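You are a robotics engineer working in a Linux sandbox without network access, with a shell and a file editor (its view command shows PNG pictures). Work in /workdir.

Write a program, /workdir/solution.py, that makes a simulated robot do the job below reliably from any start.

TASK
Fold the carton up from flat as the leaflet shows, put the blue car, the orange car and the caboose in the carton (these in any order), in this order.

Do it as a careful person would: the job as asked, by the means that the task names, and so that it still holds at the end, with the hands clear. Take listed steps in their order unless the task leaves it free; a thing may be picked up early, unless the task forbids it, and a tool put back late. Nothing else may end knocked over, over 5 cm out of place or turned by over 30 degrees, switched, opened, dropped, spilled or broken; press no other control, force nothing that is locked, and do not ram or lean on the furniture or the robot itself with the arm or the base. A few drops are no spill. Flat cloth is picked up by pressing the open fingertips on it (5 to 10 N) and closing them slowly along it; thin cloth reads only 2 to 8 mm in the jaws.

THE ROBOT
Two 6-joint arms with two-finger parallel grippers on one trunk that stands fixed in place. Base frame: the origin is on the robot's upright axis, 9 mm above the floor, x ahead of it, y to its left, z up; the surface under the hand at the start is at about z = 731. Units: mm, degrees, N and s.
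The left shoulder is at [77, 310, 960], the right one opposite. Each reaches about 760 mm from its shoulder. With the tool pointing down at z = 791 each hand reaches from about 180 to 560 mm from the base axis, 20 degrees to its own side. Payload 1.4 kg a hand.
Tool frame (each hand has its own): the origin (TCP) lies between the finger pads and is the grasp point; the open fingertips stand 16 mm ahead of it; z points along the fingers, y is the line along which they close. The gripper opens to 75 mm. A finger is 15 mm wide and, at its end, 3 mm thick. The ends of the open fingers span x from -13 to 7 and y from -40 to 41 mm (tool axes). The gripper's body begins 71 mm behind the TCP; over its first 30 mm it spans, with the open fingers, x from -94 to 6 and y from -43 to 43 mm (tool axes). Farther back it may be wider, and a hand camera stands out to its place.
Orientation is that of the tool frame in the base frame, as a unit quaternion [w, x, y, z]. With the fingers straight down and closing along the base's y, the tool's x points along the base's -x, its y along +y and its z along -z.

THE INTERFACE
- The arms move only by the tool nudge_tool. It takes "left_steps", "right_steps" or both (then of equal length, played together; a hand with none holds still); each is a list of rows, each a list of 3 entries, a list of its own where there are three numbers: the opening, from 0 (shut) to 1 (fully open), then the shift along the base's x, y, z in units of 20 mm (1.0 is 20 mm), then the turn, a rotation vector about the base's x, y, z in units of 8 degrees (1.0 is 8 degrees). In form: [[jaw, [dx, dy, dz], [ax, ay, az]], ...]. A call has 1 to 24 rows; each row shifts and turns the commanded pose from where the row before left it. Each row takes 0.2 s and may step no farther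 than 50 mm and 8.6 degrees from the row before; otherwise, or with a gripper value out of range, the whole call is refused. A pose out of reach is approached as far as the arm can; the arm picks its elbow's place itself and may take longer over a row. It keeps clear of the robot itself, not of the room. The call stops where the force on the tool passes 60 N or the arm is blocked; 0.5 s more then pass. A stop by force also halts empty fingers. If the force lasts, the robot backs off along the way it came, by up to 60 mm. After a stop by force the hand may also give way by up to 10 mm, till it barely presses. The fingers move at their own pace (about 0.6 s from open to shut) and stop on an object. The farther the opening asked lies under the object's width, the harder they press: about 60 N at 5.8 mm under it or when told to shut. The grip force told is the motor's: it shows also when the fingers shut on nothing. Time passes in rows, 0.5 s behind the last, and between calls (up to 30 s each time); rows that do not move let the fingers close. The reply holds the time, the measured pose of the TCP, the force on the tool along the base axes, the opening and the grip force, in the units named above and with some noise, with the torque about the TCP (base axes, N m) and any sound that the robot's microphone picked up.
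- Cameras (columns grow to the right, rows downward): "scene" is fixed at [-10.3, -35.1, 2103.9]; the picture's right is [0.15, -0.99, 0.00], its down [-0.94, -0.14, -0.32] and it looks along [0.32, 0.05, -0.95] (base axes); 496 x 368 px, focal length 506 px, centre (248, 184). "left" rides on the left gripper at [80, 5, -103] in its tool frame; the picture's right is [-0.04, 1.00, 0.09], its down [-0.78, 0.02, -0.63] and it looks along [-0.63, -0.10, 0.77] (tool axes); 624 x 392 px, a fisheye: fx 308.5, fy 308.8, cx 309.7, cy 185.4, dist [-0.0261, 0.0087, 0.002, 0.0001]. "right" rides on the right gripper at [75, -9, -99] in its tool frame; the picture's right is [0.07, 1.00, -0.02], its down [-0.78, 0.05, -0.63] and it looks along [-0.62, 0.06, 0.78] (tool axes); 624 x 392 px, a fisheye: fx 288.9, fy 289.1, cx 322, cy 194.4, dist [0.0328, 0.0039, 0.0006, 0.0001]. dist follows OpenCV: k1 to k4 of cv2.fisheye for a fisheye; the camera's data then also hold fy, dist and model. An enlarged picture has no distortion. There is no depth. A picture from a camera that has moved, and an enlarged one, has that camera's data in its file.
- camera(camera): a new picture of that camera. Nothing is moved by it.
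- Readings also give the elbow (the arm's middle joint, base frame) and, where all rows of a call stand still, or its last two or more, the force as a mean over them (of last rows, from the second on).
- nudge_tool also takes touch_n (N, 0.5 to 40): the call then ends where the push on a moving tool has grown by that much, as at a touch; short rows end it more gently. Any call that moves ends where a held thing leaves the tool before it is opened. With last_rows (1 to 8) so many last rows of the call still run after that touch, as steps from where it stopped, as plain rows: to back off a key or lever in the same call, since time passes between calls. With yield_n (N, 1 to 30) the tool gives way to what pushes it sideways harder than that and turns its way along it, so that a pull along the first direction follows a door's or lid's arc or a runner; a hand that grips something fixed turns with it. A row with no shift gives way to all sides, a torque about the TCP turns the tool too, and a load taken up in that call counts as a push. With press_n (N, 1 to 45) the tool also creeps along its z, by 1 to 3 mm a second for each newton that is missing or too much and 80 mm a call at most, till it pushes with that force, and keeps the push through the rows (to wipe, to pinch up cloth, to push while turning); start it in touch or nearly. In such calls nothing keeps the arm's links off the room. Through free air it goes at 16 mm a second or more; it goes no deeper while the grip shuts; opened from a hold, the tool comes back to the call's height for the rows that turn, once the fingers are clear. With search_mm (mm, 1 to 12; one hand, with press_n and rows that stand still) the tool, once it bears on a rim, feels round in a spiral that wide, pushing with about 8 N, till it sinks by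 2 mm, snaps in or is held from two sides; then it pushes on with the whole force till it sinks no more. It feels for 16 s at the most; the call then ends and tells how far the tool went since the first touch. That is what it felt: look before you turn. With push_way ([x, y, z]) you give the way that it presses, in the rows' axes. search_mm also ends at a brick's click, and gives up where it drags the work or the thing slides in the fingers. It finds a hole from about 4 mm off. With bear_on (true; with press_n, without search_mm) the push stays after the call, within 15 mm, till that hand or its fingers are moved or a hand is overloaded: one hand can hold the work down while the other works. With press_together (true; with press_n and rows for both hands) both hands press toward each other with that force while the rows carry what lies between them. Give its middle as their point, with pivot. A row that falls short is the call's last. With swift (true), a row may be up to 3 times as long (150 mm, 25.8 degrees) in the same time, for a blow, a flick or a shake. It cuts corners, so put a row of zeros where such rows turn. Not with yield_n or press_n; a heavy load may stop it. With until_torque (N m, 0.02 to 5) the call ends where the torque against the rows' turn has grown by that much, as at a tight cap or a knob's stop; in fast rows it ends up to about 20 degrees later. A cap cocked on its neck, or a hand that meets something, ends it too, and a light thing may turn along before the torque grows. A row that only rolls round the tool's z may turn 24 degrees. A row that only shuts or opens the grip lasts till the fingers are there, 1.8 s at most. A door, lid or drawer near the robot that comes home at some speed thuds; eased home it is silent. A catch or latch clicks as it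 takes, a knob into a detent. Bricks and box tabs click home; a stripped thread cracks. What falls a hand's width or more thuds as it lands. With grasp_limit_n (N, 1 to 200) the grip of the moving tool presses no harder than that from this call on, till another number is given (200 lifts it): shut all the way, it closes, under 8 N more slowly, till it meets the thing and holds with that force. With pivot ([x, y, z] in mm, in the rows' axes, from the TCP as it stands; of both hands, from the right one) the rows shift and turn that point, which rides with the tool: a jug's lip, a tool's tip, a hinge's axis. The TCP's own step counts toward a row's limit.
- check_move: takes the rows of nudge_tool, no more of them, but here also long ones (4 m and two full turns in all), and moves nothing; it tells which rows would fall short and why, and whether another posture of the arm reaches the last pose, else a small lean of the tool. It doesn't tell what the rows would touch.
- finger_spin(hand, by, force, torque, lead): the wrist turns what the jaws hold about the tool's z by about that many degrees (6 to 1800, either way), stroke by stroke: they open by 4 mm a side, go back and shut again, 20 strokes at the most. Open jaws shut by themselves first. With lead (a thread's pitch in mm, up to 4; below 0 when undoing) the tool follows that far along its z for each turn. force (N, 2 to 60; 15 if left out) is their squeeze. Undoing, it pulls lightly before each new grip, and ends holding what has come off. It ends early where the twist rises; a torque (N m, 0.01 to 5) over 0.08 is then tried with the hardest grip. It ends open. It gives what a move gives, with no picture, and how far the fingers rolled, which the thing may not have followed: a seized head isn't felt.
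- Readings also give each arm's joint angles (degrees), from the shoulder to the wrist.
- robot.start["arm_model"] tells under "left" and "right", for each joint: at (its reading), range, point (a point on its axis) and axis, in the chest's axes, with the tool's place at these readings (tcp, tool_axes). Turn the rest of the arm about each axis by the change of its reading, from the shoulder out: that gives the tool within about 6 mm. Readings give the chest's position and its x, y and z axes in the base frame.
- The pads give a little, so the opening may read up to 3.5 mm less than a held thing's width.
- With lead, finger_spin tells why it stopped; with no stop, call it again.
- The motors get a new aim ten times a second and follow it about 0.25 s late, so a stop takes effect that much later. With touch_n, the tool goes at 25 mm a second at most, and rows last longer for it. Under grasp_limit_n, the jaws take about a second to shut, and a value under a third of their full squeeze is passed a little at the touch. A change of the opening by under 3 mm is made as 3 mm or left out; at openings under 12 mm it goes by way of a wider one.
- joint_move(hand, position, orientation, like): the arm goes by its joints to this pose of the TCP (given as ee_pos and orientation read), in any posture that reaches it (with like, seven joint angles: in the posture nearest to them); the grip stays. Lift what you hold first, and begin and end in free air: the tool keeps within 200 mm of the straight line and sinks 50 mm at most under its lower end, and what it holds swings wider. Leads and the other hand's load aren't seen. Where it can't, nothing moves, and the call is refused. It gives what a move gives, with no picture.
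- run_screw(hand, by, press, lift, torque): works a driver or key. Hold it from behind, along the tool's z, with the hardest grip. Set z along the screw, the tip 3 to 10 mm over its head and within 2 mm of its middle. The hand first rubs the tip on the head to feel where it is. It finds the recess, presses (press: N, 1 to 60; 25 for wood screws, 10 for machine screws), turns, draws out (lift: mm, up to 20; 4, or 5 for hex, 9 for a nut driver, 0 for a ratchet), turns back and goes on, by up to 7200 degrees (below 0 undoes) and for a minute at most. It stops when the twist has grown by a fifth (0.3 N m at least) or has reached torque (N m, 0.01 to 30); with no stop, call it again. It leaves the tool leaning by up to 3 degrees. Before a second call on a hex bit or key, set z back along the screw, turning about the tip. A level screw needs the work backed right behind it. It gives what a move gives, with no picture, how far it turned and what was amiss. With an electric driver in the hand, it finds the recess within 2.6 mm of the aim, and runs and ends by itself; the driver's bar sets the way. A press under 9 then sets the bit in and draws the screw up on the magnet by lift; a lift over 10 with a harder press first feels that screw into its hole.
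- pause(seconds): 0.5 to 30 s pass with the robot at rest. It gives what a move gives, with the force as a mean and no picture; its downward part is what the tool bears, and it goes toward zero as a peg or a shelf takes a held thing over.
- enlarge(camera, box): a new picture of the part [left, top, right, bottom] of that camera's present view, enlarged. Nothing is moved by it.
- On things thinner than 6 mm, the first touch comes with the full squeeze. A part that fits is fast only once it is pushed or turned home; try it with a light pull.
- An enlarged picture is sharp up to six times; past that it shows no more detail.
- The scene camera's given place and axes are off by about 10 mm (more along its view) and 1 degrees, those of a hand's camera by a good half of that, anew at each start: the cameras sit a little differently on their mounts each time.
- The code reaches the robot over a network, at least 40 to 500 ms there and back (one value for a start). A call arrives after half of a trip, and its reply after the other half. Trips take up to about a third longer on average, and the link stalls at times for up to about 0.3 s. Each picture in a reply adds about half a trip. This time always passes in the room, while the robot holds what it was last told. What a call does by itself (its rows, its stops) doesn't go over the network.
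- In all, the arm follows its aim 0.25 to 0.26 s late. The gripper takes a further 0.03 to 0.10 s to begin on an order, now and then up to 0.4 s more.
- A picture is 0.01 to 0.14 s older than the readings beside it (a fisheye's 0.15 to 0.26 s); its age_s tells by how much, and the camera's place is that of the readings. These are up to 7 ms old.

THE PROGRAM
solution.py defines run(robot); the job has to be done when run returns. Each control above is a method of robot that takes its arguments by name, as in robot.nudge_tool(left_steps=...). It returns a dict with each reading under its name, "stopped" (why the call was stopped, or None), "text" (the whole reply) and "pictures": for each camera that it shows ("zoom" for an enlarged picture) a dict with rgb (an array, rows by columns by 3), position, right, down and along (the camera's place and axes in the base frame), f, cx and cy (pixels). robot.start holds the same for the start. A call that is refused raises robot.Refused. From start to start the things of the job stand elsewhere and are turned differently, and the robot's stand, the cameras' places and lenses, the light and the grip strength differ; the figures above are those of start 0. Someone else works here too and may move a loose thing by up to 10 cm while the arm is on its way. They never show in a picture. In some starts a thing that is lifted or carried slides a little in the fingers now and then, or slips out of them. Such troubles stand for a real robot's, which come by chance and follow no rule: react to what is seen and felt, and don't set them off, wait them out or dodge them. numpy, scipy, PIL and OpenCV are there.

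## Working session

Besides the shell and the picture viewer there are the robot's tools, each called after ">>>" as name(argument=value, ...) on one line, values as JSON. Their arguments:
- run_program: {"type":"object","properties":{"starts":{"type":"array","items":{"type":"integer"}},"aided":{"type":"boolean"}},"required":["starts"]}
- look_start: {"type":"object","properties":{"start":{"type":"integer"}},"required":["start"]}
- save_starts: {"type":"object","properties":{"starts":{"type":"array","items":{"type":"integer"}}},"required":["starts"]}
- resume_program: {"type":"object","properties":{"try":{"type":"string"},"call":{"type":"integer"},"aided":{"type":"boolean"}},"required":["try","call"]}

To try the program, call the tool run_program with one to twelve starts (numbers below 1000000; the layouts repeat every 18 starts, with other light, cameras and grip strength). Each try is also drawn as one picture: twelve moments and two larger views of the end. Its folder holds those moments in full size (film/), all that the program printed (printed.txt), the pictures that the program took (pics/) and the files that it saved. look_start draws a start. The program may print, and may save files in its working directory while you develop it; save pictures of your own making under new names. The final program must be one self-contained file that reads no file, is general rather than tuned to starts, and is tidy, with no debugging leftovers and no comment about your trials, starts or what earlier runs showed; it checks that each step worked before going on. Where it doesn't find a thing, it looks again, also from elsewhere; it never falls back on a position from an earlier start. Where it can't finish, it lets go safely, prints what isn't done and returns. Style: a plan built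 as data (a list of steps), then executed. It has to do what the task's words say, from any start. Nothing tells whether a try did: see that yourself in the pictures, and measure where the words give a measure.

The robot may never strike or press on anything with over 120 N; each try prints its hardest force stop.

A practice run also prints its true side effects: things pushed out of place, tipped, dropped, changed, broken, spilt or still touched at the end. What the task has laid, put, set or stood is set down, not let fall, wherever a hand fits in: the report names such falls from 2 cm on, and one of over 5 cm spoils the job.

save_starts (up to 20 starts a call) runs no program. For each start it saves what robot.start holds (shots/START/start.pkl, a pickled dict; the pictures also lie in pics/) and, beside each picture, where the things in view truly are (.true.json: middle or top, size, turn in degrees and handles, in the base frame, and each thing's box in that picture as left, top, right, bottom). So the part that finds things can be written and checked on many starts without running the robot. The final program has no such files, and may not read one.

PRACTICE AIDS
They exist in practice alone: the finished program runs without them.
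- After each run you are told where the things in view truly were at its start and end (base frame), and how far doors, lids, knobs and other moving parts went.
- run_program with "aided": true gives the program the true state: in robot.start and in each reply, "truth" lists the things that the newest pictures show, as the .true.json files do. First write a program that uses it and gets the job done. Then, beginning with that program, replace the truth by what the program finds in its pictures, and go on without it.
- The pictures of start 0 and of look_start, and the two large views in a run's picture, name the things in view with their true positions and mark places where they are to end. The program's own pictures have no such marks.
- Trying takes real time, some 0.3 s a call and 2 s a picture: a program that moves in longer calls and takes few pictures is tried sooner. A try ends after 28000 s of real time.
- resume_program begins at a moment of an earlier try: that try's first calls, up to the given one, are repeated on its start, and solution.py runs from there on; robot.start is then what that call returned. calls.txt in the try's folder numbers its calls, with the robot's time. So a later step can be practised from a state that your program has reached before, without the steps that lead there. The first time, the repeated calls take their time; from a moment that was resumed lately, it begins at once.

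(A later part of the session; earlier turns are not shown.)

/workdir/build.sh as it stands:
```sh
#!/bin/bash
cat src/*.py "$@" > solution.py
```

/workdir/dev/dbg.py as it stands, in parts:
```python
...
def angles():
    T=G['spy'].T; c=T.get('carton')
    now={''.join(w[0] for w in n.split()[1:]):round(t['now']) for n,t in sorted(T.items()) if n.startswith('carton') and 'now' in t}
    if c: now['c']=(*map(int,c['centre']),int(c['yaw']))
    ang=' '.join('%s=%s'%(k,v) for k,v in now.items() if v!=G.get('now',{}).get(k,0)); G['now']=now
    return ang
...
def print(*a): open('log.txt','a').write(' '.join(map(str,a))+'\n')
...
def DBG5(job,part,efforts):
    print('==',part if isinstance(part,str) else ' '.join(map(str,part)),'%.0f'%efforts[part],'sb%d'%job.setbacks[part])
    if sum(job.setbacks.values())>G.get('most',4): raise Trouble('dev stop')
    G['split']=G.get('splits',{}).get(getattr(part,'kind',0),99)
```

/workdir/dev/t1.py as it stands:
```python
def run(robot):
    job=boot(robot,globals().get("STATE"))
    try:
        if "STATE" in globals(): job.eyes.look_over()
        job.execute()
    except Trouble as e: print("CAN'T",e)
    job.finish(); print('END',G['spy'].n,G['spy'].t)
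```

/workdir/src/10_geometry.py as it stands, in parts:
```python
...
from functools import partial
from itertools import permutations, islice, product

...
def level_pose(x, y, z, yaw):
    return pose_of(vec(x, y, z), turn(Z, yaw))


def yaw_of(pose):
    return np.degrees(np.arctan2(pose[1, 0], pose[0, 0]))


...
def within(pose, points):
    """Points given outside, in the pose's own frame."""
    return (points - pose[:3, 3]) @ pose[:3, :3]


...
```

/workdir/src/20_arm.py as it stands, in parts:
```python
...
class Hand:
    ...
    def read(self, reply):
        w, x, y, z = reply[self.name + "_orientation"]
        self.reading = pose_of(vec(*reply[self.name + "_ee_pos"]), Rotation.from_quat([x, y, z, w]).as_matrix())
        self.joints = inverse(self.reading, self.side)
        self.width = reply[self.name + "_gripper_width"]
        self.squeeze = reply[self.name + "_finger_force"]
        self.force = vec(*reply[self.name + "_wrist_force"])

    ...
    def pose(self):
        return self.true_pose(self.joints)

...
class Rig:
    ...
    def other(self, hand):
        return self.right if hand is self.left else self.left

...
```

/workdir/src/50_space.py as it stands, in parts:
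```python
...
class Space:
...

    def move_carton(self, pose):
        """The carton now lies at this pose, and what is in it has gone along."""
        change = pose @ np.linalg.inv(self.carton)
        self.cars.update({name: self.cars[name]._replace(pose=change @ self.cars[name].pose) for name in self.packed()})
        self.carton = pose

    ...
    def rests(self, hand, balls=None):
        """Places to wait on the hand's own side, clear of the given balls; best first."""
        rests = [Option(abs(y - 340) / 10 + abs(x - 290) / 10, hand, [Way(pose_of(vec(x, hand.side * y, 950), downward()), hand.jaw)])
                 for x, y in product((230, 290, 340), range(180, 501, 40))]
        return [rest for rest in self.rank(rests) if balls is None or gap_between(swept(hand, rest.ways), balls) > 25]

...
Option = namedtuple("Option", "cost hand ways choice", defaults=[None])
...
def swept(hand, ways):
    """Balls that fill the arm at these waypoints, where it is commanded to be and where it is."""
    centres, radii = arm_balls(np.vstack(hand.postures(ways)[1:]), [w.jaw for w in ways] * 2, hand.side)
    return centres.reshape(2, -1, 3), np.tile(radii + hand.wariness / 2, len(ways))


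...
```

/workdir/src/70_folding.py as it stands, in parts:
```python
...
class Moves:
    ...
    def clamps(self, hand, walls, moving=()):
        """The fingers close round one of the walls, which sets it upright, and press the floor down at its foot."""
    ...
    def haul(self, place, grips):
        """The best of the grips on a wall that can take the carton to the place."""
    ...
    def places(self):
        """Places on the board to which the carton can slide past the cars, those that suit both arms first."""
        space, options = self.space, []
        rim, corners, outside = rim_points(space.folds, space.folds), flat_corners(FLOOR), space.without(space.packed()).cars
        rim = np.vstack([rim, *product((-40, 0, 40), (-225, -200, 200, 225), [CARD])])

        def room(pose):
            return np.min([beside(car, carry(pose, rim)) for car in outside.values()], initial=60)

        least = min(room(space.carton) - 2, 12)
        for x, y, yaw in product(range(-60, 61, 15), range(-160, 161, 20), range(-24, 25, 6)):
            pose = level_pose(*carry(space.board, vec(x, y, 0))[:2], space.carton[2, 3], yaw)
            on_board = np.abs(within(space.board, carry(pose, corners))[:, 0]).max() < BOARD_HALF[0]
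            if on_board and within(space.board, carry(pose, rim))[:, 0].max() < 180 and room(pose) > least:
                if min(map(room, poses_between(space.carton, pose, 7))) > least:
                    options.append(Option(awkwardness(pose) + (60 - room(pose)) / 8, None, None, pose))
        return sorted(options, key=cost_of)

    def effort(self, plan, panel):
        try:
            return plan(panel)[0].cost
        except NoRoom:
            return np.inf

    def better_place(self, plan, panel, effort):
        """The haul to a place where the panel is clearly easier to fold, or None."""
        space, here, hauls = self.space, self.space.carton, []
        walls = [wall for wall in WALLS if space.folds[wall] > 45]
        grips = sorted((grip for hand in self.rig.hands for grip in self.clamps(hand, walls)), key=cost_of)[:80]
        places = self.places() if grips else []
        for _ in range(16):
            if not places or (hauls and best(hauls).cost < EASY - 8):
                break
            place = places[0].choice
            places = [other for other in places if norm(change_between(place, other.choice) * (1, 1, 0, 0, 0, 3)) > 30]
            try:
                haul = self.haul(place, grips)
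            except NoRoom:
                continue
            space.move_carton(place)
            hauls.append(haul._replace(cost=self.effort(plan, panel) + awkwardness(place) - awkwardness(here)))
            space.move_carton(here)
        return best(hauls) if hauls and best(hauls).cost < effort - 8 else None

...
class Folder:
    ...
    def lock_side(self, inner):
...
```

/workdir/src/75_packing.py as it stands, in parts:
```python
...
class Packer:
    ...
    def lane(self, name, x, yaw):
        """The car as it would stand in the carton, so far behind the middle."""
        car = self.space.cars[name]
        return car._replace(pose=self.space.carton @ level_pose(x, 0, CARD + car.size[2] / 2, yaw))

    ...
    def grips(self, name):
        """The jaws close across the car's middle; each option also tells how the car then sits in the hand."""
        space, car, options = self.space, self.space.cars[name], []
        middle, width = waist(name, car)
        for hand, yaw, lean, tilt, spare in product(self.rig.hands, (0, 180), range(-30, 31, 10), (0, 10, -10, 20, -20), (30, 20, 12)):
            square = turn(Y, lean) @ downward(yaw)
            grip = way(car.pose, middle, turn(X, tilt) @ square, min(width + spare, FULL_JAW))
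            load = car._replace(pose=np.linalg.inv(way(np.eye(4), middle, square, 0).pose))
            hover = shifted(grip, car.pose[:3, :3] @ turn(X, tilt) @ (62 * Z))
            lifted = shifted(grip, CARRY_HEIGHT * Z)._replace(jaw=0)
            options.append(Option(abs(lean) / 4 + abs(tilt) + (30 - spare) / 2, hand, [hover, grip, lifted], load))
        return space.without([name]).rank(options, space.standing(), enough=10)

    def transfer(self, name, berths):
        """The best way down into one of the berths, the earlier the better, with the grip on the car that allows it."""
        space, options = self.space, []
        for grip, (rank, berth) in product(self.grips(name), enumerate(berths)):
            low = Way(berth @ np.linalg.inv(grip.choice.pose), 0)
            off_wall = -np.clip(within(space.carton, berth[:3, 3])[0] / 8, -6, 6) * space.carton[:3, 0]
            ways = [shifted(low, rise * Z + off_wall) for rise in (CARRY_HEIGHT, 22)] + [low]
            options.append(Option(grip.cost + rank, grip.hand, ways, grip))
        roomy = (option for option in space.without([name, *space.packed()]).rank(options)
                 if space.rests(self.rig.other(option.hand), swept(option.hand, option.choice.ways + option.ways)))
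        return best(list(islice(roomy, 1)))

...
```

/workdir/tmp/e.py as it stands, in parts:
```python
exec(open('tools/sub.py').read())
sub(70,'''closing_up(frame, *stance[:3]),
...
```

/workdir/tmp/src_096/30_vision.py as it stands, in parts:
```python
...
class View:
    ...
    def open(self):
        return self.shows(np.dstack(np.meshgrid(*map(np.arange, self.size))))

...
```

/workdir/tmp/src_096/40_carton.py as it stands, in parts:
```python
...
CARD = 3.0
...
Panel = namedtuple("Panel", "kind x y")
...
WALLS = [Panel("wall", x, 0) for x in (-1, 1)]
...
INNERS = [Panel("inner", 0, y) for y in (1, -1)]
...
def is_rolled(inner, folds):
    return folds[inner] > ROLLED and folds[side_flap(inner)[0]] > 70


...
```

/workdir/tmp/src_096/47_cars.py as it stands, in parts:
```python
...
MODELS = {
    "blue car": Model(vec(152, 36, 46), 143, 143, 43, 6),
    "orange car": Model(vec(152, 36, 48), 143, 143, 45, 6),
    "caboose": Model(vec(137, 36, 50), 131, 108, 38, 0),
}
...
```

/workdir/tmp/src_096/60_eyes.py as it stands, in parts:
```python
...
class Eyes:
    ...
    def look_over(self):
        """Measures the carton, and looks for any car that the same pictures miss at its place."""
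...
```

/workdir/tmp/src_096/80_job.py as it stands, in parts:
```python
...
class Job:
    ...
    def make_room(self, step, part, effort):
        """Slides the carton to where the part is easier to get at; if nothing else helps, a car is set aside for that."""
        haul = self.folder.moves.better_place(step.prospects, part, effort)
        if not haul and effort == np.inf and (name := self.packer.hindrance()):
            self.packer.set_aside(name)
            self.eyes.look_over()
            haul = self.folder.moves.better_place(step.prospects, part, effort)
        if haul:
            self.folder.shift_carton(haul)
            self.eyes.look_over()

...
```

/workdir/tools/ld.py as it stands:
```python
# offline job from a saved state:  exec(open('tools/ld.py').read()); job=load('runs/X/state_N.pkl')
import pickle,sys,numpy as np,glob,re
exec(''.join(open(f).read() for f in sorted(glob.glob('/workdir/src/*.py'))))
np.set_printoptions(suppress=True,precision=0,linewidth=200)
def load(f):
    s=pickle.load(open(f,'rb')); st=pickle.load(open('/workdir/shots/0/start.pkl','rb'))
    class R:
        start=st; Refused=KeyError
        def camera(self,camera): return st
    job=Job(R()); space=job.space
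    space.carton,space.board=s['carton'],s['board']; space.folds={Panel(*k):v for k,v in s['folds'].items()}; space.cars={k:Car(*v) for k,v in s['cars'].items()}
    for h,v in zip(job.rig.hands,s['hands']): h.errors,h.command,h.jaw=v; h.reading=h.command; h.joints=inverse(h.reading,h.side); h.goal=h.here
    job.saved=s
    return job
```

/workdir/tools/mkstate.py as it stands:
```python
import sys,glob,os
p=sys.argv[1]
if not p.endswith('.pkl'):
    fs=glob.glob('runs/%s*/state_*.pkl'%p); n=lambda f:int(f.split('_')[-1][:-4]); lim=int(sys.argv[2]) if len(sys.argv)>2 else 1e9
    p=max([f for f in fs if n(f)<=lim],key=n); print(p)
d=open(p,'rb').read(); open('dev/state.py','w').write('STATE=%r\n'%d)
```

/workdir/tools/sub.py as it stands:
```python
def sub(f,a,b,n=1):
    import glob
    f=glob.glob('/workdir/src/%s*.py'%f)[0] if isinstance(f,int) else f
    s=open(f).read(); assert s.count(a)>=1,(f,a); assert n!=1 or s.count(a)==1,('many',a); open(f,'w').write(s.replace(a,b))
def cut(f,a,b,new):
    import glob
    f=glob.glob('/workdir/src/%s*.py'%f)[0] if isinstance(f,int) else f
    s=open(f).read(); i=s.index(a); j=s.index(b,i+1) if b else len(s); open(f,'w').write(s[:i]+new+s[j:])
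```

```bash
cd /workdir && cat > tmp/e1.py <<'E'
exec(open('tools/sub.py').read())
sub(10,'permutations, islice, product','islice, permutations, product')
sub(75,'''                 if space.rests(self.rig.other(option.hand), swept(option.hand, option.choice.ways + option.ways)))''',
'''                 if len(space.rests(self.rig.other(option.hand), swept(option.hand, option.choice.ways + option.ways))) > 2)''')
sub(75,'''with the grip on the car that allows it."""''','''with a grip that allows it and room for the idle hand."""''')
sub(70,'''        walls = [wall for wall in WALLS if space.folds[wall] > 45]
        grips = sorted((grip for hand in self.rig.hands for grip in self.clamps(hand, walls)), key=cost_of)[:80]''',
'''        grips = sorted((grip for hand in self.rig.hands for grip in self.clamps(hand, space.handles())), key=cost_of)[:80]''')
sub(50,'''    def move_carton(self, pose):''','''    def handles(self):
        """The walls that stand high enough to take the carton by."""
        return [wall for wall in WALLS if self.folds[wall] > 45]

    def move_carton(self, pose):''')
sub(80,'if not haul and effort == np.inf and (name','if not haul and effort == np.inf and self.space.handles() and (name')
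sub('dev/dbg.py',"round(t['now']) for n,t","round(t['now'],1 if 'inner' in n or 'top' in n else None) for n,t")
E
python3 tmp/e1.py; cat > tmp/q.py <<'E'
exec(open('tools/ld.py').read())
import time
for n in (702,771):
    job=load('runs/097_start45/state_%d.pkl'%n); sp=job.space; m=job.folder.moves
    t=time.time(); e=m.effort(job.packer.prospects,'orange car'); h=m.better_place(job.packer.prospects,'orange car',e)
    print(n,e,h and (h.cost,h.hand.name,(h.ways[-3].pose@np.linalg.inv(h.ways[0].pose)@sp.carton)[:3,3]),time.time()-t)
E
python3 tmp/q.py
cat > dev/p.py <<'E'
SPL=99; FROM=9999; CAMS=()
def ACT(job):
    job.folder.lock_side(Panel('inner',0,1)); job.eyes.look_over()
E
python3 tools/mkstate.py runs/097_start45/state_444.pkl; ./build.sh dev/dbg.py dev/state.py dev/t1.py
```

```text
702 inf None 14.369521856307983
771 inf None 2.6628689765930176
```

```bash
cd /workdir && cat > tmp/q.py <<'E'
exec(open('tools/ld.py').read())
import time
job=load('runs/097_start45/state_771.pkl'); sp=job.space; m=job.folder.moves; pk=job.packer
print([(g.hand.name[0],round(g.cost),round(yaw_of(g.ways[1].pose))) for g in pk.grips('orange car')[:12]])
print([(p.choice[:2,3],round(yaw_of(p.choice)),round(p.cost)) for p in m.places()[:400:25]],len(m.places()))
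here=sp.carton
for x,y,a in ((330,100,0),(330,60,0),(330,20,0),(370,60,0),(330,60,-20),(330,60,20)):
    sp.move_carton(level_pose(x,y,here[2,3],a)); print(x,y,a,m.effort(pk.prospects,'orange car'))
sp.move_carton(here)
grips = sorted((grip for hand in job.rig.hands for grip in m.clamps(hand, sp.handles())), key=cost_of); print(len(grips),[(g.hand.name[0],round(g.cost)) for g in grips[:8]])
E
python3 tmp/q.py
```

```text
[('r', 0, -169), ('r', 2, -169), ('r', 2, -169), ('r', 5, -169), ('r', 5, -169), ('r', 8, -169), ('r', 8, -169), ('r', 8, -169), ('r', 9, -169), ('r', 10, -169), ('r', 10, -169), ('r', 10, -169)]
[(array([370.,  80.]), 0, 8), (array([354.,  99.]), 6, 13), (array([354.,  99.]), 12, 15), (array([352., 179.]), 0, 17), (array([323., 138.]), 0, 18), (array([352., 179.]), 6, 19), (array([353., 159.]), -12, 19), (array([311.,  58.]), 12, 20), (array([326.,  59.]), 18, 21), (array([281.,  57.]), 6, 21), (array([338., 139.]), -18, 22), (array([251.,  56.]), 0, 22), (array([309.,  98.]), 18, 23), (array([293., 138.]), -6, 23), (array([266.,  37.]), 6, 24), (array([324., 118.]), 24, 24)] 878
330 100 0 2.5
330 60 0 0.0
330 20 0 0.0
370 60 0 2.5
330 60 -20 2.5
330 60 20 0.0
1 [('l', 45)]
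```

```bash
cd /workdir && cat > tmp/q.py <<'E'
exec(open('tools/ld.py').read())
import time
job=load('runs/097_start45/state_702.pkl'); sp=job.space; m=job.folder.moves; pk=job.packer
for n in MODELS: print(n,[(g.hand.name[0],round(g.cost),round(yaw_of(g.ways[1].pose))) for g in pk.grips(n)[:5]])
here=sp.carton
def eff(o):
    try: t=pk.transfer(o, [pk.lane(o, 0, yaw).pose for yaw in (90, -90)]); return t.hand.name[0],round(t.cost)
    except NoRoom: return None
for x,y,a in ((330,100,0),(330,60,0),(330,20,0),(370,60,0),(330,60,-20),(330,60,20)):
    sp.move_carton(level_pose(x,y,here[2,3],a)); print(x,y,a,[eff(o) for o in MODELS])
sp.move_carton(here)
grips = sorted((grip for hand in job.rig.hands for grip in m.clamps(hand, sp.handles())), key=cost_of); print(len(grips),[(g.hand.name[0],round(g.cost)) for g in grips[:8]])
print([(p.choice[:2,3],round(yaw_of(p.choice)),round(p.cost)) for p in m.places()[:100:20]],len(m.places()))
for p in m.places()[:100:20]:
    try: print(m.haul(p.choice,grips[:80]).cost)
    except NoRoom: print('no')
E
python3 tmp/q.py
```

```text
blue car [('r', 0, -175), ('r', 2, -175), ('r', 2, -175), ('l', 3, 5), ('l', 5, 5)]
orange car [('r', 0, -170), ('r', 2, -170), ('r', 2, -170), ('r', 5, -170), ('r', 5, -170)]
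caboose [('l', 0, 168), ('l', 2, 168), ('l', 2, 168), ('l', 5, 168), ('l', 5, 168)]
330 100 0 [('r', 2), ('r', 2), ('l', 0)]
330 60 0 [('r', 0), ('r', 0), ('l', 0)]
330 20 0 [('r', 9), ('r', 0), ('l', 0)]
370 60 0 [('r', 2), ('r', 2), ('l', 0)]
330 60 -20 [('r', 2), ('r', 2), ('l', 0)]
330 60 20 [('r', 0), ('r', 0), ('l', 0)]
251 [('l', 0), ('l', 0), ('l', 0), ('l', 0), ('l', 1), ('l', 1), ('l', 1), ('l', 1)]
[(array([368., 160.]), 0, 14), (array([352., 179.]), -6, 19), (array([354., 119.]), -6, 21), (array([324., 118.]), 0, 22), (array([293., 158.]), 0, 23)] 563
0.0
0.0
0.0
0.0
0.0
```

```bash
cd /workdir && cat > tmp/e1.py <<'E'
exec(open('tools/sub.py').read())
sub(70,'''        rim = np.vstack([rim, *product((-40, 0, 40), (-225, -200, 200, 225), [CARD])])
''','''        flaps = [inner.y * y for inner in INNERS for y in (200, 225) if not is_rolled(inner, space.folds)]
        rim = np.vstack([rim, *product((-40, 0, 40), flaps, [CARD])])
''')
sub(75,'''            options.append(Option(abs(lean) / 4 + abs(tilt) + (30 - spare) / 2, hand, [hover, grip, lifted], load))''',
'''            reaches_across = hand.side * within(space.board, car.pose[:3, 3])[1] < -200
            cost = abs(lean) / 4 + abs(tilt) + (30 - spare) / 2 + 30 * reaches_across
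            options.append(Option(cost, hand, [hover, grip, lifted], load))''')
E
python3 tmp/e1.py; cat > tmp/q.py <<'E'
exec(open('tools/ld.py').read())
import time
for n in (702,):
    job=load('runs/097_start45/state_%d.pkl'%n); sp=job.space; m=job.folder.moves
    t=time.time(); e=m.effort(job.packer.prospects,'orange car'); h=m.better_place(job.packer.prospects,'orange car',e)
    print(n,e,h and (h.cost,h.hand.name,(h.ways[-3].pose@np.linalg.inv(h.ways[0].pose)@sp.carton)[:3,3]),time.time()-t)
E
python3 tmp/q.py; ./build.sh dev/dbg.py dev/state.py dev/t1.py
```

```text
702 inf (np.float64(-10.182435371098569), 'left', array([371.,  60., 749.])) 3.4487690925598145
```

>>> resume_program(try="097_start45", call=444, aided=true)

```text
start 45: the program ran to its end; ended at 1599 s after 265 calls; force stops 1, the hardest at 60 N; side effects: none; picture: runs/098_start45/film.png
truly, at the start (base frame, mm): carton middle [319.0, 146.0, 752.0], turned -91.0 degrees; blue car middle [378.0, -144.0, 775.0], turned 6.0 degrees; carton inside top [323.0, 146.0, 753.0], turned -91.0 degrees; orange car middle [302.0, -242.0, 776.0], turned 10.0 degrees; caboose middle [399.0, 519.0, 774.0], turned 168.0 degrees; carton left outer wall middle [321.0, 288.0, 752.0], turned to 0.0 degrees (shut 90.0, open 0.0); carton right wall top middle [317.0, -29.0, 752.0], turned to 0.0 degrees (shut 90.0, open 0.0); carton right inner wall middle [317.0, -62.0, 752.0], turned to 0.0 degrees (shut 90.0, open 0.0); carton right outer wall middle [317.0, 5.0, 752.0], turned to 0.0 degrees (shut 90.0, open 0.0); carton left wall top middle [322.0, 322.0, 752.0], turned to 0.0 degrees (shut 90.0, open 0.0); carton right front ear middle [207.0, 3.0, 752.0], turned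 to 0.0 degrees (shut 90.0, open 0.0); carton left front ear middle [210.0, 292.0, 752.0], turned to 0.0 degrees (shut 90.0, open 0.0); carton left inner wall middle [322.0, 355.0, 752.0], turned to 0.0 degrees (shut 90.0, open 0.0); stock box kit board middle [319.0, 142.0, 746.0], turned -89.0 degrees; carton left back ear middle [432.0, 290.0, 752.0], turned to 0.0 degrees (shut 90.0, open 0.0); carton front wall middle [207.0, 148.0, 752.0], turned to 0.0 degrees (shut 90.0, open 0.0)
truly, at the end (base frame, mm): carton middle [384.0, 61.0, 752.0], turned -90.0 degrees; blue car middle [332.0, 61.0, 778.0], turned 91.0 degrees; carton inside top [388.0, 61.0, 753.0], turned -90.0 degrees; orange car middle [386.0, 65.0, 779.0], turned 91.0 degrees; caboose middle [431.0, 60.0, 777.0], turned 89.0 degrees; carton left wall top middle [384.0, 168.0, 813.0], turned to 92.6 degrees (shut 90.0, open 0.0); carton left outer wall middle [384.0, 172.0, 782.0], turned to 89.6 degrees (shut 90.0, open 0.0); carton left inner wall middle [384.0, 165.0, 782.0], turned to 86.7 degrees (shut 90.0, open 0.0); stock box kit board middle [319.0, 143.0, 746.0], turned -89.0 degrees; carton right wall top middle [383.0, -47.0, 813.0], turned to 90.5 degrees (shut 90.0, open 0.0); carton right front ear middle [338.0, -47.0, 781.0], turned to 89.7 degrees (shut 90.0, open 0.0); carton right outer wall middle [383.0, -50.0, 782.0], turned to 89.5 degrees (shut 90.0, open 0.0); carton right inner wall middle [383.0, -43.0, 783.0], turned to 88.8 degrees (shut 90.0, open 0.0); carton front wall middle [302.0, 61.0, 782.0], turned to 89.7 degrees (shut 90.0, open 0.0); carton back wall middle [466.0, 60.0, 782.0], turned to 89.1 degrees (shut 90.0, open 0.0); stock box leaflet middle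 [674.0, 136.0, 874.0], turned -78.0 degrees
truly, parts that move: carton left outer wall turns from 90 (shut) to 0 (open) degrees: 0 at the start, 0 to 90.4 on the way, 89.6 at the end; carton right wall top turns from 90 (shut) to 0 (open) degrees: 0 at the start, 0 to 99.9 on the way, 90.5 at the end; carton right inner wall turns from 90 (shut) to 0 (open) degrees: 0 at the start, -0.6 to 113 on the way, 88.8 at the end; carton right outer wall turns from 90 (shut) to 0 (open) degrees: 0 at the start, 0 to 90.4 on the way, 89.5 at the end; carton left wall top turns from 90 (shut) to 0 (open) degrees: 0 at the start, 0 to 99.8 on the way, 92.6 at the end; carton right front ear turns from 90 (shut) to 0 (open) degrees: 0 at the start, -4.2 to 90 on the way, 89.7 at the end; carton left front ear turns from 90 (shut) to 0 (open) degrees: 0 at the start, -4.2 to 111 on the way, 89.7 at the end; carton left inner wall turns from 90 (shut) to 0 (open) degrees: 0 at the start, -0.9 to 112.4 on the way, 86.7 at the end
```

```bash
cd /workdir && cat > tools/seat.sh <<'E'
#!/bin/bash
grep -h -E " (seat|rock|ease|off) |click|== inner|passed|While" runs/$1/log.txt | sed -E 's/ \[ *[-0-9.]+ +[-0-9.]+ +([-0-9]+)[.0-9 ]*\]/ \1/g; s/ (fw|bw|[lr][fb]e|c)=(\([^)]*\)|[-0-9]+)//g; s/ \(the readings.*//' | tr -s ' ' | cut -c1-110
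E
chmod +x tools/seat.sh; tools/seat.sh 098_start45
```

```text
== inner 0 1 0 sb0
 ! 487 heard: click, click
487 seat l -6 w9 g14 F 29 H24 liw=98.9 lwt=81.4
488 ease l -2 w9 g14 F -11 H25 
489 off l 93 w22 g0 F -3 H24 liw=97.7 lwt=81.6
== inner 0 1 0 sb0
== inner 0 -1 0 sb0
 ! 536 heard: click, click
536 seat r -14 w9 g20 F 35 H31 riw=99.4 rwt=80.9
537 ease r -3 w9 g20 F 6 H32 
538 off r 82 w22 g0 F -4 H32 riw=98.0 rwt=81.2
== inner 0 -1 0 sb0
! off ca(-8 -13 -6 y0 r0 L-2)
```

```bash
cd /workdir && sed -i "s/G.get('most',4)/G.get('most',7)/" dev/dbg.py && ./build.sh dev/dbg.py dev/t1.py && python3 -c "compile(open('solution.py').read(),'s','exec')"
```

```text
(no output)
```

>>> run_program(starts=[36,76,41,43,44,49,52], aided=true)

```text
start 36: the program ran to its end; ended at 1242 s after 654 calls; force stops 1, the hardest at 60 N; side effects: none; picture: runs/099_start36/film.png
truly, at the start (base frame, mm): carton middle [407.0, 32.0, 741.0], turned -93.0 degrees; blue car middle [557.0, -308.0, 764.0], turned -135.0 degrees; carton inside top [411.0, 32.0, 743.0], turned -93.0 degrees; orange car middle [407.0, -367.0, 762.0], turned 41.0 degrees; caboose middle [376.0, 389.0, 768.0], turned -83.0 degrees; carton left front ear middle [305.0, 183.0, 741.0], turned to -0.0 degrees (shut 90.0, open 0.0); carton right front ear middle [288.0, -106.0, 741.0], turned to -0.0 degrees (shut 90.0, open 0.0); carton front wall middle [295.0, 38.0, 741.0], turned to -0.0 degrees (shut 90.0, open 0.0); carton left outer wall middle [415.0, 173.0, 741.0], turned to 0.0 degrees (shut 90.0, open 0.0); carton right wall top middle [397.0, -143.0, 741.0], turned to -0.0 degrees (shut 90.0, open 0.0); carton right outer wall middle [399.0, -109.0, 741.0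], turned to 0.0 degrees (shut 90.0, open 0.0); carton left wall top middle [417.0, 207.0, 741.0], turned to -0.0 degrees (shut 90.0, open 0.0); carton right inner wall middle [395.0, -177.0, 741.0], turned to 0.0 degrees (shut 90.0, open 0.0); carton left inner wall middle [419.0, 240.0, 741.0], turned to 0.0 degrees (shut 90.0, open 0.0); stock box kit board middle [403.0, 30.0, 735.0], turned -82.0 degrees; carton right back ear middle [509.0, -119.0, 741.0], turned to -0.0 degrees (shut 90.0, open 0.0)
truly, at the end (base frame, mm): carton middle [385.0, 1.0, 741.0], turned -90.0 degrees; blue car middle [435.0, 9.0, 767.0], turned -90.0 degrees; carton inside top [389.0, 1.0, 743.0], turned -90.0 degrees; orange car middle [333.0, -3.0, 768.0], turned 90.0 degrees; caboose middle [384.0, 6.0, 771.0], turned -89.0 degrees; carton left wall top middle [385.0, 109.0, 802.0], turned to 91.2 degrees (shut 90.0, open 0.0); carton right wall top middle [385.0, -107.0, 802.0], turned to 90.5 degrees (shut 90.0, open 0.0); carton right front ear middle [340.0, -107.0, 771.0], turned to 89.7 degrees (shut 90.0, open 0.0); carton left outer wall middle [385.0, 112.0, 772.0], turned to 89.5 degrees (shut 90.0, open 0.0); carton left inner wall middle [385.0, 105.0, 772.0], turned to 88.2 degrees (shut 90.0, open 0.0); carton right outer wall middle [385.0, -110.0, 772.0], turned to 89.5 degrees (shut 90.0, open 0.0); carton right inner wall middle [385.0, -103.0, 772.0], turned to 88.8 degrees (shut 90.0, open 0.0); carton front wall middle [302.0, 1.0, 772.0], turned to 88.8 degrees (shut 90.0, open 0.0); stock box kit board middle [402.0, 31.0, 735.0], turned -82.0 degrees; carton back wall middle [467.0, 1.0, 772.0], turned to 89.1 degrees (shut 90.0, open 0.0)
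truly, parts that move: carton left front ear turns from 90 (shut) to 0 (open) degrees: -0 at the start, -4.9 to 90.1 on the way, 89.7 at the end; carton right front ear turns from 90 (shut) to 0 (open) degrees: -0 at the start, -4.9 to 94.8 on the way, 89.7 at the end; carton front wall turns from 90 (shut) to 0 (open) degrees: -0 at the start, -0 to 94.8 on the way, 88.8 at the end; carton left outer wall turns from 90 (shut) to 0 (open) degrees: 0 at the start, 0 to 90.4 on the way, 89.5 at the end; carton right wall top turns from 90 (shut) to 0 (open) degrees: -0 at the start, -0 to 98.1 on the way, 90.5 at the end; carton right outer wall turns from 90 (shut) to 0 (open) degrees: 0 at the start, 0 to 90.7 on the way, 89.5 at the end; carton left wall top turns from 90 (shut) to 0 (open) degrees: -0 at the start, -0 to 99.6 on the way, 91.2 at the end; carton right inner wall turns from 90 (shut) to 0 (open) degrees: 0 at the start, -2.2 to 109.9 on the way, 88.8 at the end

start 76: the program ran to its end; ended at 1716 s after 810 calls; force stops 0; side effects: none; picture: runs/099_start76/film.png
truly, at the start (base frame, mm): carton middle [268.0, 178.0, 746.0], turned -59.0 degrees; blue car middle [423.0, -67.0, 769.0], turned -108.0 degrees; carton inside top [272.0, 180.0, 747.0], turned -59.0 degrees; orange car middle [395.0, -191.0, 770.0], turned -169.0 degrees; caboose middle [208.0, 483.0, 770.0], turned -151.0 degrees; carton right front ear middle [247.0, -3.0, 746.0], turned to 0.0 degrees (shut 90.0, open 0.0); carton right wall top middle [358.0, 27.0, 746.0], turned to 0.0 degrees (shut 90.0, open 0.0); carton right outer wall middle [341.0, 56.0, 746.0], turned to 0.0 degrees (shut 90.0, open 0.0); carton right inner wall middle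 [375.0, -1.0, 746.0], turned to 0.0 degrees (shut 90.0, open 0.0); carton front wall middle [172.0, 120.0, 746.0], turned to 0.0 degrees (shut 90.0, open 0.0); stock box kit board middle [266.0, 177.0, 740.0], turned -59.0 degrees; carton left back ear middle [289.0, 359.0, 746.0], turned to 0.0 degrees (shut 90.0, open 0.0); carton left outer wall middle [195.0, 299.0, 746.0], turned to 0.0 degrees (shut 90.0, open 0.0); carton right back ear middle [437.0, 111.0, 746.0], turned to 0.1 degrees (shut 90.0, open 0.0); carton left wall top middle [178.0, 328.0, 746.0], turned to -0.0 degrees (shut 90.0, open 0.0); carton back wall middle [364.0, 235.0, 746.0], turned to 0.0 degrees (shut 90.0, open 0.0)
truly, at the end (base frame, mm): carton middle [329.0, 106.0, 746.0], turned -87.0 degrees; blue car middle [382.0, 116.0, 772.0], turned -89.0 degrees; carton inside top [333.0, 106.0, 747.0], turned -87.0 degrees; orange car middle [280.0, 98.0, 773.0], turned -87.0 degrees; caboose middle [332.0, 104.0, 773.0], turned 92.0 degrees; carton left wall top middle [324.0, 213.0, 807.0], turned to 91.9 degrees (shut 90.0, open 0.0); carton left outer wall middle [324.0, 217.0, 776.0], turned to 89.6 degrees (shut 90.0, open 0.0); carton left inner wall middle [324.0, 209.0, 776.0], turned to 87.4 degrees (shut 90.0, open 0.0); stock box kit board middle [266.0, 177.0, 740.0], turned -59.0 degrees; carton front wall middle [248.0, 102.0, 776.0], turned to 89.6 degrees (shut 90.0, open 0.0); carton back wall middle [411.0, 110.0, 776.0], turned to 89.2 degrees (shut 90.0, open 0.0); carton right wall top middle [335.0, -2.0, 807.0], turned to 90.9 degrees (shut 90.0, open 0.0); stock box leaflet middle [591.0, 262.0, 868.0], turned -65.0 degrees; carton right front ear middle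 [290.0, -4.0, 775.0], turned to 89.7 degrees (shut 90.0, open 0.0); carton right outer wall middle [335.0, -5.0, 776.0], turned to 89.5 degrees (shut 90.0, open 0.0); carton right inner wall middle [334.0, 2.0, 776.0], turned to 88.5 degrees (shut 90.0, open 0.0)
truly, parts that move: carton right front ear turns from 90 (shut) to 0 (open) degrees: 0 at the start, -2.7 to 90 on the way, 89.7 at the end; carton right wall top turns from 90 (shut) to 0 (open) degrees: 0 at the start, 0 to 90.9 on the way, 90.9 at the end; carton right outer wall turns from 90 (shut) to 0 (open) degrees: 0 at the start, -0.3 to 90.4 on the way, 89.5 at the end; carton right inner wall turns from 90 (shut) to 0 (open) degrees: 0 at the start, 0 to 111 on the way, 88.5 at the end; carton front wall turns from 90 (shut) to 0 (open) degrees: 0 at the start, 0 to 98.1 on the way, 89.6 at the end; carton left back ear turns from 90 (shut) to 0 (open) degrees: 0 at the start, -2.6 to 112 on the way, 89.7 at the end; carton left outer wall turns from 90 (shut) to 0 (open) degrees: 0 at the start, 0 to 90.4 on the way, 89.6 at the end; carton right back ear turns from 90 (shut) to 0 (open) degrees: 0.1 at the start, -2.6 to 90 on the way, 89.7 at the end

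start 41: the program ran to its end; ended at 1702 s after 780 calls; force stops 0; side effects: none; picture: runs/099_start41/film.png
truly, at the start (base frame, mm): carton middle [340.0, 102.0, 748.0], turned -78.0 degrees; blue car middle [335.0, -260.0, 771.0], turned -85.0 degrees; carton inside top [344.0, 103.0, 750.0], turned -78.0 degrees; orange car middle [496.0, -282.0, 769.0], turned 163.0 degrees; caboose middle [325.0, 433.0, 772.0], turned -107.0 degrees; carton right wall top middle [375.0, -70.0, 748.0], turned to 0.0 degrees (shut 90.0, open 0.0); carton right inner wall middle [382.0, -103.0, 748.0], turned to 0.0 degrees (shut 90.0, open 0.0); carton right front ear middle [261.0, -62.0, 748.0], turned to 0.0 degrees (shut 90.0, open 0.0); carton right outer wall middle [368.0, -37.0, 748.0], turned to 0.0 degrees (shut 90.0, open 0.0); carton right back ear middle [478.0, -18.0, 748.0], turned to 0.0 degrees (shut 90.0, open 0.0); carton left outer wall middle [312.0, 241.0, 748.0], turned to 0.0 degrees (shut 90.0, open 0.0); stock box kit board middle [342.0, 100.0, 742.0], turned -79.0 degrees; carton front wall middle [230.0, 79.0, 748.0], turned to 0.0 degrees (shut 90.0, open 0.0); carton left front ear middle [203.0, 221.0, 748.0], turned to 0.0 degrees (shut 90.0, open 0.0); carton left wall top middle [305.0, 274.0, 748.0], turned to 0.0 degrees (shut 90.0, open 0.0); carton left inner wall middle [299.0, 306.0, 748.0], turned to 0.0 degrees (shut 90.0, open 0.0)
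truly, at the end (base frame, mm): carton middle [381.0, 106.0, 748.0], turned -92.0 degrees; blue car middle [334.0, 105.0, 774.0], turned -92.0 degrees; carton inside top [385.0, 106.0, 750.0], turned -92.0 degrees; orange car middle [381.0, 117.0, 775.0], turned -91.0 degrees; caboose middle [426.0, 110.0, 775.0], turned -92.0 degrees; carton left wall top middle [385.0, 214.0, 809.0], turned to 91.8 degrees (shut 90.0, open 0.0); carton left outer wall middle [385.0, 217.0, 779.0], turned to 89.5 degrees (shut 90.0, open 0.0); carton left inner wall middle [385.0, 210.0, 779.0], turned to 87.6 degrees (shut 90.0, open 0.0); carton front wall middle [299.0, 109.0, 779.0], turned to 89.2 degrees (shut 90.0, open 0.0); stock box kit board middle [345.0, 100.0, 742.0], turned -80.0 degrees; carton back wall middle [463.0, 103.0, 779.0], turned to 89.2 degrees (shut 90.0, open 0.0); carton right wall top middle [377.0, -2.0, 809.0], turned to 91.1 degrees (shut 90.0, open 0.0); carton right inner wall middle [377.0, 2.0, 779.0], turned to 88.2 degrees (shut 90.0, open 0.0); carton right outer wall middle [377.0, -5.0, 779.0], turned to 89.5 degrees (shut 90.0, open 0.0)
truly, parts that move: carton right wall top turns from 90 (shut) to 0 (open) degrees: 0 at the start, 0 to 99.7 on the way, 91.1 at the end; carton right inner wall turns from 90 (shut) to 0 (open) degrees: 0 at the start, -0.9 to 113.8 on the way, 88.2 at the end; carton right front ear turns from 90 (shut) to 0 (open) degrees: 0 at the start, -2.1 to 90.5 on the way, 89.7 at the end; carton right outer wall turns from 90 (shut) to 0 (open) degrees: 0 at the start, -0.2 to 90.4 on the way, 89.5 at the end; carton right back ear turns from 90 (shut) to 0 (open) degrees: 0 at the start, -0.8 to 92.8 on the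 way, 89.7 at the end; carton left outer wall turns from 90 (shut) to 0 (open) degrees: 0 at the start, 0 to 90.4 on the way, 89.5 at the end; carton front wall turns from 90 (shut) to 0 (open) degrees: 0 at the start, 0 to 92.7 on the way, 89.2 at the end; carton left front ear turns from 90 (shut) to 0 (open) degrees: 0 at the start, -2.1 to 90.2 on the way, 89.7 at the end

start 43: the program ran to its end; ended at 1358 s after 650 calls; force stops 0; side effects: none; picture: runs/099_start43/film.png
truly, at the start (base frame, mm): carton middle [374.0, 164.0, 757.0], turned -85.0 degrees; blue car middle [480.0, -115.0, 780.0], turned 42.0 degrees; carton inside top [378.0, 165.0, 759.0], turned -85.0 degrees; orange car middle [344.0, -164.0, 781.0], turned 82.0 degrees; caboose middle [494.0, 480.0, 781.0], turned -152.0 degrees; carton right front ear middle [275.0, 11.0, 757.0], turned to 0.0 degrees (shut 90.0, open 0.0); carton right inner wall middle [391.0, -44.0, 757.0], turned to -0.0 degrees (shut 90.0, open 0.0); carton right wall top middle [388.0, -11.0, 757.0], turned to -0.0 degrees (shut 90.0, open 0.0); carton right outer wall middle [386.0, 23.0, 757.0], turned to 0.0 degrees (shut 90.0, open 0.0); carton left front ear middle [252.0, 299.0, 757.0], turned to 0.0 degrees (shut 90.0, open 0.0); carton left outer wall middle [362.0, 305.0, 757.0], turned to 0.0 degrees (shut 90.0, open 0.0); carton left wall top middle [360.0, 339.0, 757.0], turned to -0.0 degrees (shut 90.0, open 0.0); carton front wall middle [262.0, 155.0, 757.0], turned to -0.0 degrees (shut 90.0, open 0.0); stock box kit board middle [372.0, 167.0, 751.0], turned -89.0 degrees; carton left inner wall middle [357.0, 372.0, 757.0], turned to -0.0 degrees (shut 90.0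, open 0.0); carton left back ear middle [473.0, 317.0, 757.0], turned to 0.0 degrees (shut 90.0, open 0.0)
truly, at the end (base frame, mm): carton middle [389.0, 103.0, 757.0], turned -92.0 degrees; blue car middle [338.0, 104.0, 783.0], turned 89.0 degrees; carton inside top [393.0, 103.0, 759.0], turned -92.0 degrees; orange car middle [388.0, 104.0, 784.0], turned 87.0 degrees; caboose middle [435.0, 93.0, 784.0], turned 89.0 degrees; carton left wall top middle [392.0, 210.0, 818.0], turned to 90.2 degrees (shut 90.0, open 0.0); carton left outer wall middle [393.0, 214.0, 788.0], turned to 89.5 degrees (shut 90.0, open 0.0); carton left inner wall middle [392.0, 207.0, 788.0], turned to 89.1 degrees (shut 90.0, open 0.0); stock box kit board middle [372.0, 167.0, 751.0], turned -89.0 degrees; carton front wall middle [308.0, 105.0, 788.0], turned to 89.4 degrees (shut 90.0, open 0.0); carton right wall top middle [386.0, -5.0, 818.0], turned to 89.3 degrees (shut 90.0, open 0.0); carton back wall middle [471.0, 100.0, 788.0], turned to 89.3 degrees (shut 90.0, open 0.0); carton right outer wall middle [386.0, -8.0, 788.0], turned to 89.5 degrees (shut 90.0, open 0.0); carton right inner wall middle [386.0, -1.0, 788.0], turned to 90.0 degrees (shut 90.0, open 0.0)
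truly, parts that move: carton right front ear turns from 90 (shut) to 0 (open) degrees: 0 at the start, -8 to 91.9 on the way, 89.7 at the end; carton right inner wall turns from 90 (shut) to 0 (open) degrees: -0 at the start, -2.3 to 114.4 on the way, 90 at the end; carton right wall top turns from 90 (shut) to 0 (open) degrees: -0 at the start, -0 to 90.5 on the way, 89.3 at the end; carton right outer wall turns from 90 (shut) to 0 (open) degrees: 0 at the start, 0 to 90.4 on the way, 89.5 at the end; carton left front ear turns from 90 (shut) to 0 (open) degrees: 0 at the start, -8 to 119.7 on the way, 89.7 at the end; carton left outer wall turns from 90 (shut) to 0 (open) degrees: 0 at the start, 0 to 90.4 on the way, 89.5 at the end; carton left wall top turns from 90 (shut) to 0 (open) degrees: -0 at the start, -0 to 99.7 on the way, 90.2 at the end; carton front wall turns from 90 (shut) to 0 (open) degrees: -0 at the start, -0 to 96 on the way, 89.4 at the end

start 44: the program ran to its end; ended at 1337 s after 651 calls; force stops 0; side effects: none; picture: runs/099_start44/film.png
truly, at the start (base frame, mm): carton middle [468.0, 16.0, 741.0], turned -111.0 degrees; blue car middle [434.0, -283.0, 764.0], turned -21.0 degrees; carton inside top [472.0, 15.0, 743.0], turned -111.0 degrees; orange car middle [401.0, -400.0, 762.0], turned -61.0 degrees; caboose middle [490.0, 347.0, 766.0], turned -65.0 degrees; carton right inner wall middle [392.0, -178.0, 741.0], turned to 0.0 degrees (shut 90.0, open 0.0); carton front wall middle [364.0, 57.0, 741.0], turned to -0.0 degrees (shut 90.0, open 0.0); carton right wall top middle [404.0, -147.0, 741.0], turned to 0.0 degrees (shut 90.0, open 0.0); carton right outer wall middle [416.0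, -116.0, 741.0], turned to -0.0 degrees (shut 90.0, open 0.0); carton left front ear middle [418.0, 191.0, 741.0], turned to 0.0 degrees (shut 90.0, open 0.0); carton right front ear middle [312.0, -78.0, 741.0], turned to 0.0 degrees (shut 90.0, open 0.0); orange car first wheelset middle [373.0, -348.0, 747.0], turned to -0.0 degrees (shut 0.0, open 360.0); stock box kit board middle [464.0, 19.0, 735.0], turned -102.0 degrees; carton right back ear middle [518.0, -159.0, 741.0], turned to -0.0 degrees (shut 90.0, open 0.0); carton left outer wall middle [520.0, 148.0, 741.0], turned to -0.0 degrees (shut 90.0, open 0.0); carton left wall top middle [532.0, 179.0, 741.0], turned to 0.0 degrees (shut 90.0, open 0.0)
truly, at the end (base frame, mm): carton middle [417.0, 44.0, 741.0], turned -89.0 degrees; blue car middle [365.0, 47.0, 767.0], turned 90.0 degrees; carton inside top [421.0, 44.0, 743.0], turned -89.0 degrees; orange car middle [413.0, 57.0, 768.0], turned 91.0 degrees; caboose middle [465.0, 42.0, 769.0], turned -89.0 degrees; carton left wall top middle [415.0, 152.0, 803.0], turned to 90.0 degrees (shut 90.0, open 0.0); carton left outer wall middle [415.0, 155.0, 772.0], turned to 89.5 degrees (shut 90.0, open 0.0); carton left inner wall middle [415.0, 148.0, 772.0], turned to 89.3 degrees (shut 90.0, open 0.0); carton right wall top middle [419.0, -63.0, 802.0], turned to 93.0 degrees (shut 90.0, open 0.0); carton right outer wall middle [419.0, -67.0, 772.0], turned to 89.6 degrees (shut 90.0, open 0.0); carton front wall middle [335.0, 43.0, 772.0], turned to 89.4 degrees (shut 90.0, open 0.0); carton right inner wall middle [419.0, -60.0, 772.0], turned to 86.3 degrees (shut 90.0, open 0.0); carton back wall middle [499.0, 46.0, 772.0], turned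 to 89.4 degrees (shut 90.0, open 0.0); stock box kit board middle [464.0, 19.0, 735.0], turned -102.0 degrees
truly, parts that move: carton right inner wall turns from 90 (shut) to 0 (open) degrees: 0 at the start, -1 to 101.1 on the way, 86.3 at the end; carton front wall turns from 90 (shut) to 0 (open) degrees: -0 at the start, -0 to 100.7 on the way, 89.4 at the end; carton right wall top turns from 90 (shut) to 0 (open) degrees: 0 at the start, 0 to 99.8 on the way, 93 at the end; carton right outer wall turns from 90 (shut) to 0 (open) degrees: -0 at the start, -0 to 90.4 on the way, 89.6 at the end; carton left front ear turns from 90 (shut) to 0 (open) degrees: 0 at the start, -7.1 to 91.9 on the way, 89.7 at the end; carton right front ear turns from 90 (shut) to 0 (open) degrees: 0 at the start, -7.1 to 95 on the way, 89.7 at the end; orange car first wheelset turns from 0 (shut) to 360 (open) degrees: -0 at the start, -0 to 0.5 on the way, 0.5 at the end; carton right back ear turns from 90 (shut) to 0 (open) degrees: -0 at the start, -1.2 to 99.5 on the way, 89.7 at the end

start 49: the program ran to its end; ended at 1484 s after 724 calls; force stops 0; side effects: none; picture: runs/099_start49/film.png
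truly, at the start (base frame, mm): carton middle [459.0, 112.0, 752.0], turned -98.0 degrees; blue car middle [526.0, -154.0, 775.0], turned 5.0 degrees; carton inside top [463.0, 112.0, 754.0], turned -98.0 degrees; orange car middle [497.0, -239.0, 776.0], turned 0.0 degrees; caboose middle [529.0, 404.0, 778.0], turned -22.0 degrees; carton front wall middle [348.0, 128.0, 752.0], turned to 0.0 degrees (shut 90.0, open 0.0); carton right front ear middle [330.0, -16.0, 752.0], turned to 0.0 degrees (shut 90.0, open 0.0); carton left front ear middle [369.0, 271.0, 752.0], turned to 0.0 degrees (shut 90.0, open 0.0); stock box kit board middle [460.0, 118.0, 746.0], turned -81.0 degrees; carton right inner wall middle [431.0, -94.0, 752.0], turned to 0.0 degrees (shut 90.0, open 0.0); carton right wall top middle [435.0, -61.0, 752.0], turned to 0.0 degrees (shut 90.0, open 0.0); carton right outer wall middle [440.0, -28.0, 752.0], turned to 0.0 degrees (shut 90.0, open 0.0); carton left outer wall middle [479.0, 253.0, 752.0], turned to 0.0 degrees (shut 90.0, open 0.0); carton left wall top middle [483.0, 286.0, 752.0], turned to 0.0 degrees (shut 90.0, open 0.0); carton left inner wall middle [488.0, 319.0, 752.0], turned to 0.0 degrees (shut 90.0, open 0.0); carton back wall middle [570.0, 97.0, 752.0], turned to 0.0 degrees (shut 90.0, open 0.0)
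truly, at the end (base frame, mm): carton middle [420.0, 71.0, 752.0], turned -97.0 degrees; blue car middle [371.0, 79.0, 778.0], turned 82.0 degrees; carton inside top [424.0, 70.0, 754.0], turned -97.0 degrees; orange car middle [419.0, 74.0, 779.0], turned 83.0 degrees; caboose middle [465.0, 66.0, 781.0], turned -97.0 degrees; carton left wall top middle [434.0, 178.0, 813.0], turned to 90.6 degrees (shut 90.0, open 0.0); carton left outer wall middle [434.0, 181.0, 783.0], turned to 89.5 degrees (shut 90.0, open 0.0); carton left inner wall middle [433.0, 174.0, 783.0], turned to 88.7 degrees (shut 90.0, open 0.0); carton front wall middle [339.0, 81.0, 783.0], turned to 89.3 degrees (shut 90.0, open 0.0); stock box kit board middle [460.0, 119.0, 746.0], turned -81.0 degrees; carton right wall top middle [406.0, -36.0, 814.0], turned to 88.4 degrees (shut 90.0, open 0.0); carton right front ear middle [362.0, -30.0, 782.0], turned to 89.7 degrees (shut 90.0, open 0.0); carton right outer wall middle [406.0, -39.0, 783.0], turned to 89.5 degrees (shut 90.0, open 0.0); carton right inner wall middle [406.0, -32.0, 784.0], turned to 90.9 degrees (shut 90.0, open 0.0); carton back wall middle [501.0, 60.0, 783.0], turned to 89.3 degrees (shut 90.0, open 0.0)
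truly, parts that move: carton front wall turns from 90 (shut) to 0 (open) degrees: 0 at the start, 0 to 99.2 on the way, 89.3 at the end; carton right front ear turns from 90 (shut) to 0 (open) degrees: 0 at the start, -6 to 90.1 on the way, 89.7 at the end; carton left front ear turns from 90 (shut) to 0 (open) degrees: 0 at the start, -6 to 91.1 on the way, 89.7 at the end; carton right inner wall turns from 90 (shut) to 0 (open) degrees: 0 at the start, -1.7 to 119.6 on the way, 90.9 at the end; carton right wall top turns from 90 (shut) to 0 (open) degrees: 0 at the start, 0 to 89.6 on the way, 88.4 at the end; carton right outer wall turns from 90 (shut) to 0 (open) degrees: 0 at the start, 0 to 90.4 on the way, 89.5 at the end; carton left outer wall turns from 90 (shut) to 0 (open) degrees: 0 at the start, 0 to 90.4 on the way, 89.5 at the end; carton left wall top turns from 90 (shut) to 0 (open) degrees: 0 at the start, -0.3 to 99.6 on the way, 90.6 at the end

start 52: the program ran to its end; ended at 1562 s after 673 calls; force stops 0; side effects: none; picture: runs/099_start52/film.png
truly, at the start (base frame, mm): carton middle [350.0, 21.0, 755.0], turned -81.0 degrees; blue car middle [484.0, -213.0, 778.0], turned 61.0 degrees; carton inside top [353.0, 22.0, 757.0], turned -81.0 degrees; orange car middle [420.0, -358.0, 776.0], turned 109.0 degrees; caboose middle [325.0, 318.0, 779.0], turned 157.0 degrees; carton right inner wall middle [384.0, -184.0, 755.0], turned to 0.0 degrees (shut 90.0, open 0.0); carton right wall top middle [378.0, -152.0, 755.0], turned to 0.0 degrees (shut 90.0, open 0.0); carton right outer wall middle [373.0, -118.0, 755.0], turned to 0.0 degrees (shut 90.0, open 0.0); carton right front ear middle [264.0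, -139.0, 755.0], turned to 0.0 degrees (shut 90.0, open 0.0); carton front wall middle [239.0, 3.0, 755.0], turned to 0.0 degrees (shut 90.0, open 0.0); carton right back ear middle [482.0, -103.0, 755.0], turned to 0.0 degrees (shut 90.0, open 0.0); carton left front ear middle [217.0, 146.0, 755.0], turned to 0.0 degrees (shut 90.0, open 0.0); stock box kit board middle [348.0, 19.0, 749.0], turned -76.0 degrees; carton left outer wall middle [326.0, 161.0, 755.0], turned to 0.0 degrees (shut 90.0, open 0.0); carton left wall top middle [321.0, 194.0, 755.0], turned to 0.0 degrees (shut 90.0, open 0.0); carton left inner wall middle [315.0, 227.0, 755.0], turned to 0.0 degrees (shut 90.0, open 0.0)
truly, at the end (base frame, mm): carton middle [391.0, -6.0, 755.0], turned -88.0 degrees; blue car middle [443.0, -5.0, 781.0], turned 92.0 degrees; carton inside top [395.0, -6.0, 757.0], turned -88.0 degrees; orange car middle [341.0, -3.0, 782.0], turned -87.0 degrees; caboose middle [388.0, -8.0, 782.0], turned 92.0 degrees; carton right wall top middle [396.0, -113.0, 817.0], turned to 90.1 degrees (shut 90.0, open 0.0); carton right front ear middle [351.0, -115.0, 785.0], turned to 89.7 degrees (shut 90.0, open 0.0); carton right outer wall middle [396.0, -117.0, 786.0], turned to 89.5 degrees (shut 90.0, open 0.0); carton right inner wall middle [395.0, -110.0, 786.0], turned to 89.2 degrees (shut 90.0, open 0.0); carton left wall top middle [387.0, 102.0, 816.0], turned to 92.8 degrees (shut 90.0, open 0.0); carton left outer wall middle [387.0, 105.0, 786.0], turned to 89.6 degrees (shut 90.0, open 0.0); carton left inner wall middle [387.0, 98.0, 786.0], turned to 86.5 degrees (shut 90.0, open 0.0); carton front wall middle [310.0, -9.0, 786.0], turned to 89.3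 degrees (shut 90.0, open 0.0); stock box kit board middle [348.0, 18.0, 749.0], turned -76.0 degrees; carton back wall middle [473.0, -3.0, 786.0], turned to 89.6 degrees (shut 90.0, open 0.0)
truly, parts that move: carton right inner wall turns from 90 (shut) to 0 (open) degrees: 0 at the start, -1.5 to 111.3 on the way, 89.2 at the end; carton right wall top turns from 90 (shut) to 0 (open) degrees: 0 at the start, 0 to 99.5 on the way, 90.1 at the end; carton right outer wall turns from 90 (shut) to 0 (open) degrees: 0 at the start, 0 to 90.4 on the way, 89.5 at the end; carton right front ear turns from 90 (shut) to 0 (open) degrees: 0 at the start, -6.9 to 95.7 on the way, 89.7 at the end; carton front wall turns from 90 (shut) to 0 (open) degrees: 0 at the start, 0 to 106.9 on the way, 89.3 at the end; carton right back ear turns from 90 (shut) to 0 (open) degrees: 0 at the start, -1 to 107 on the way, 89.7 at the end; carton left front ear turns from 90 (shut) to 0 (open) degrees: 0 at the start, -6.9 to 103.7 on the way, 89.7 at the end; carton left outer wall turns from 90 (shut) to 0 (open) degrees: 0 at the start, 0 to 90.4 on the way, 89.6 at the end
```

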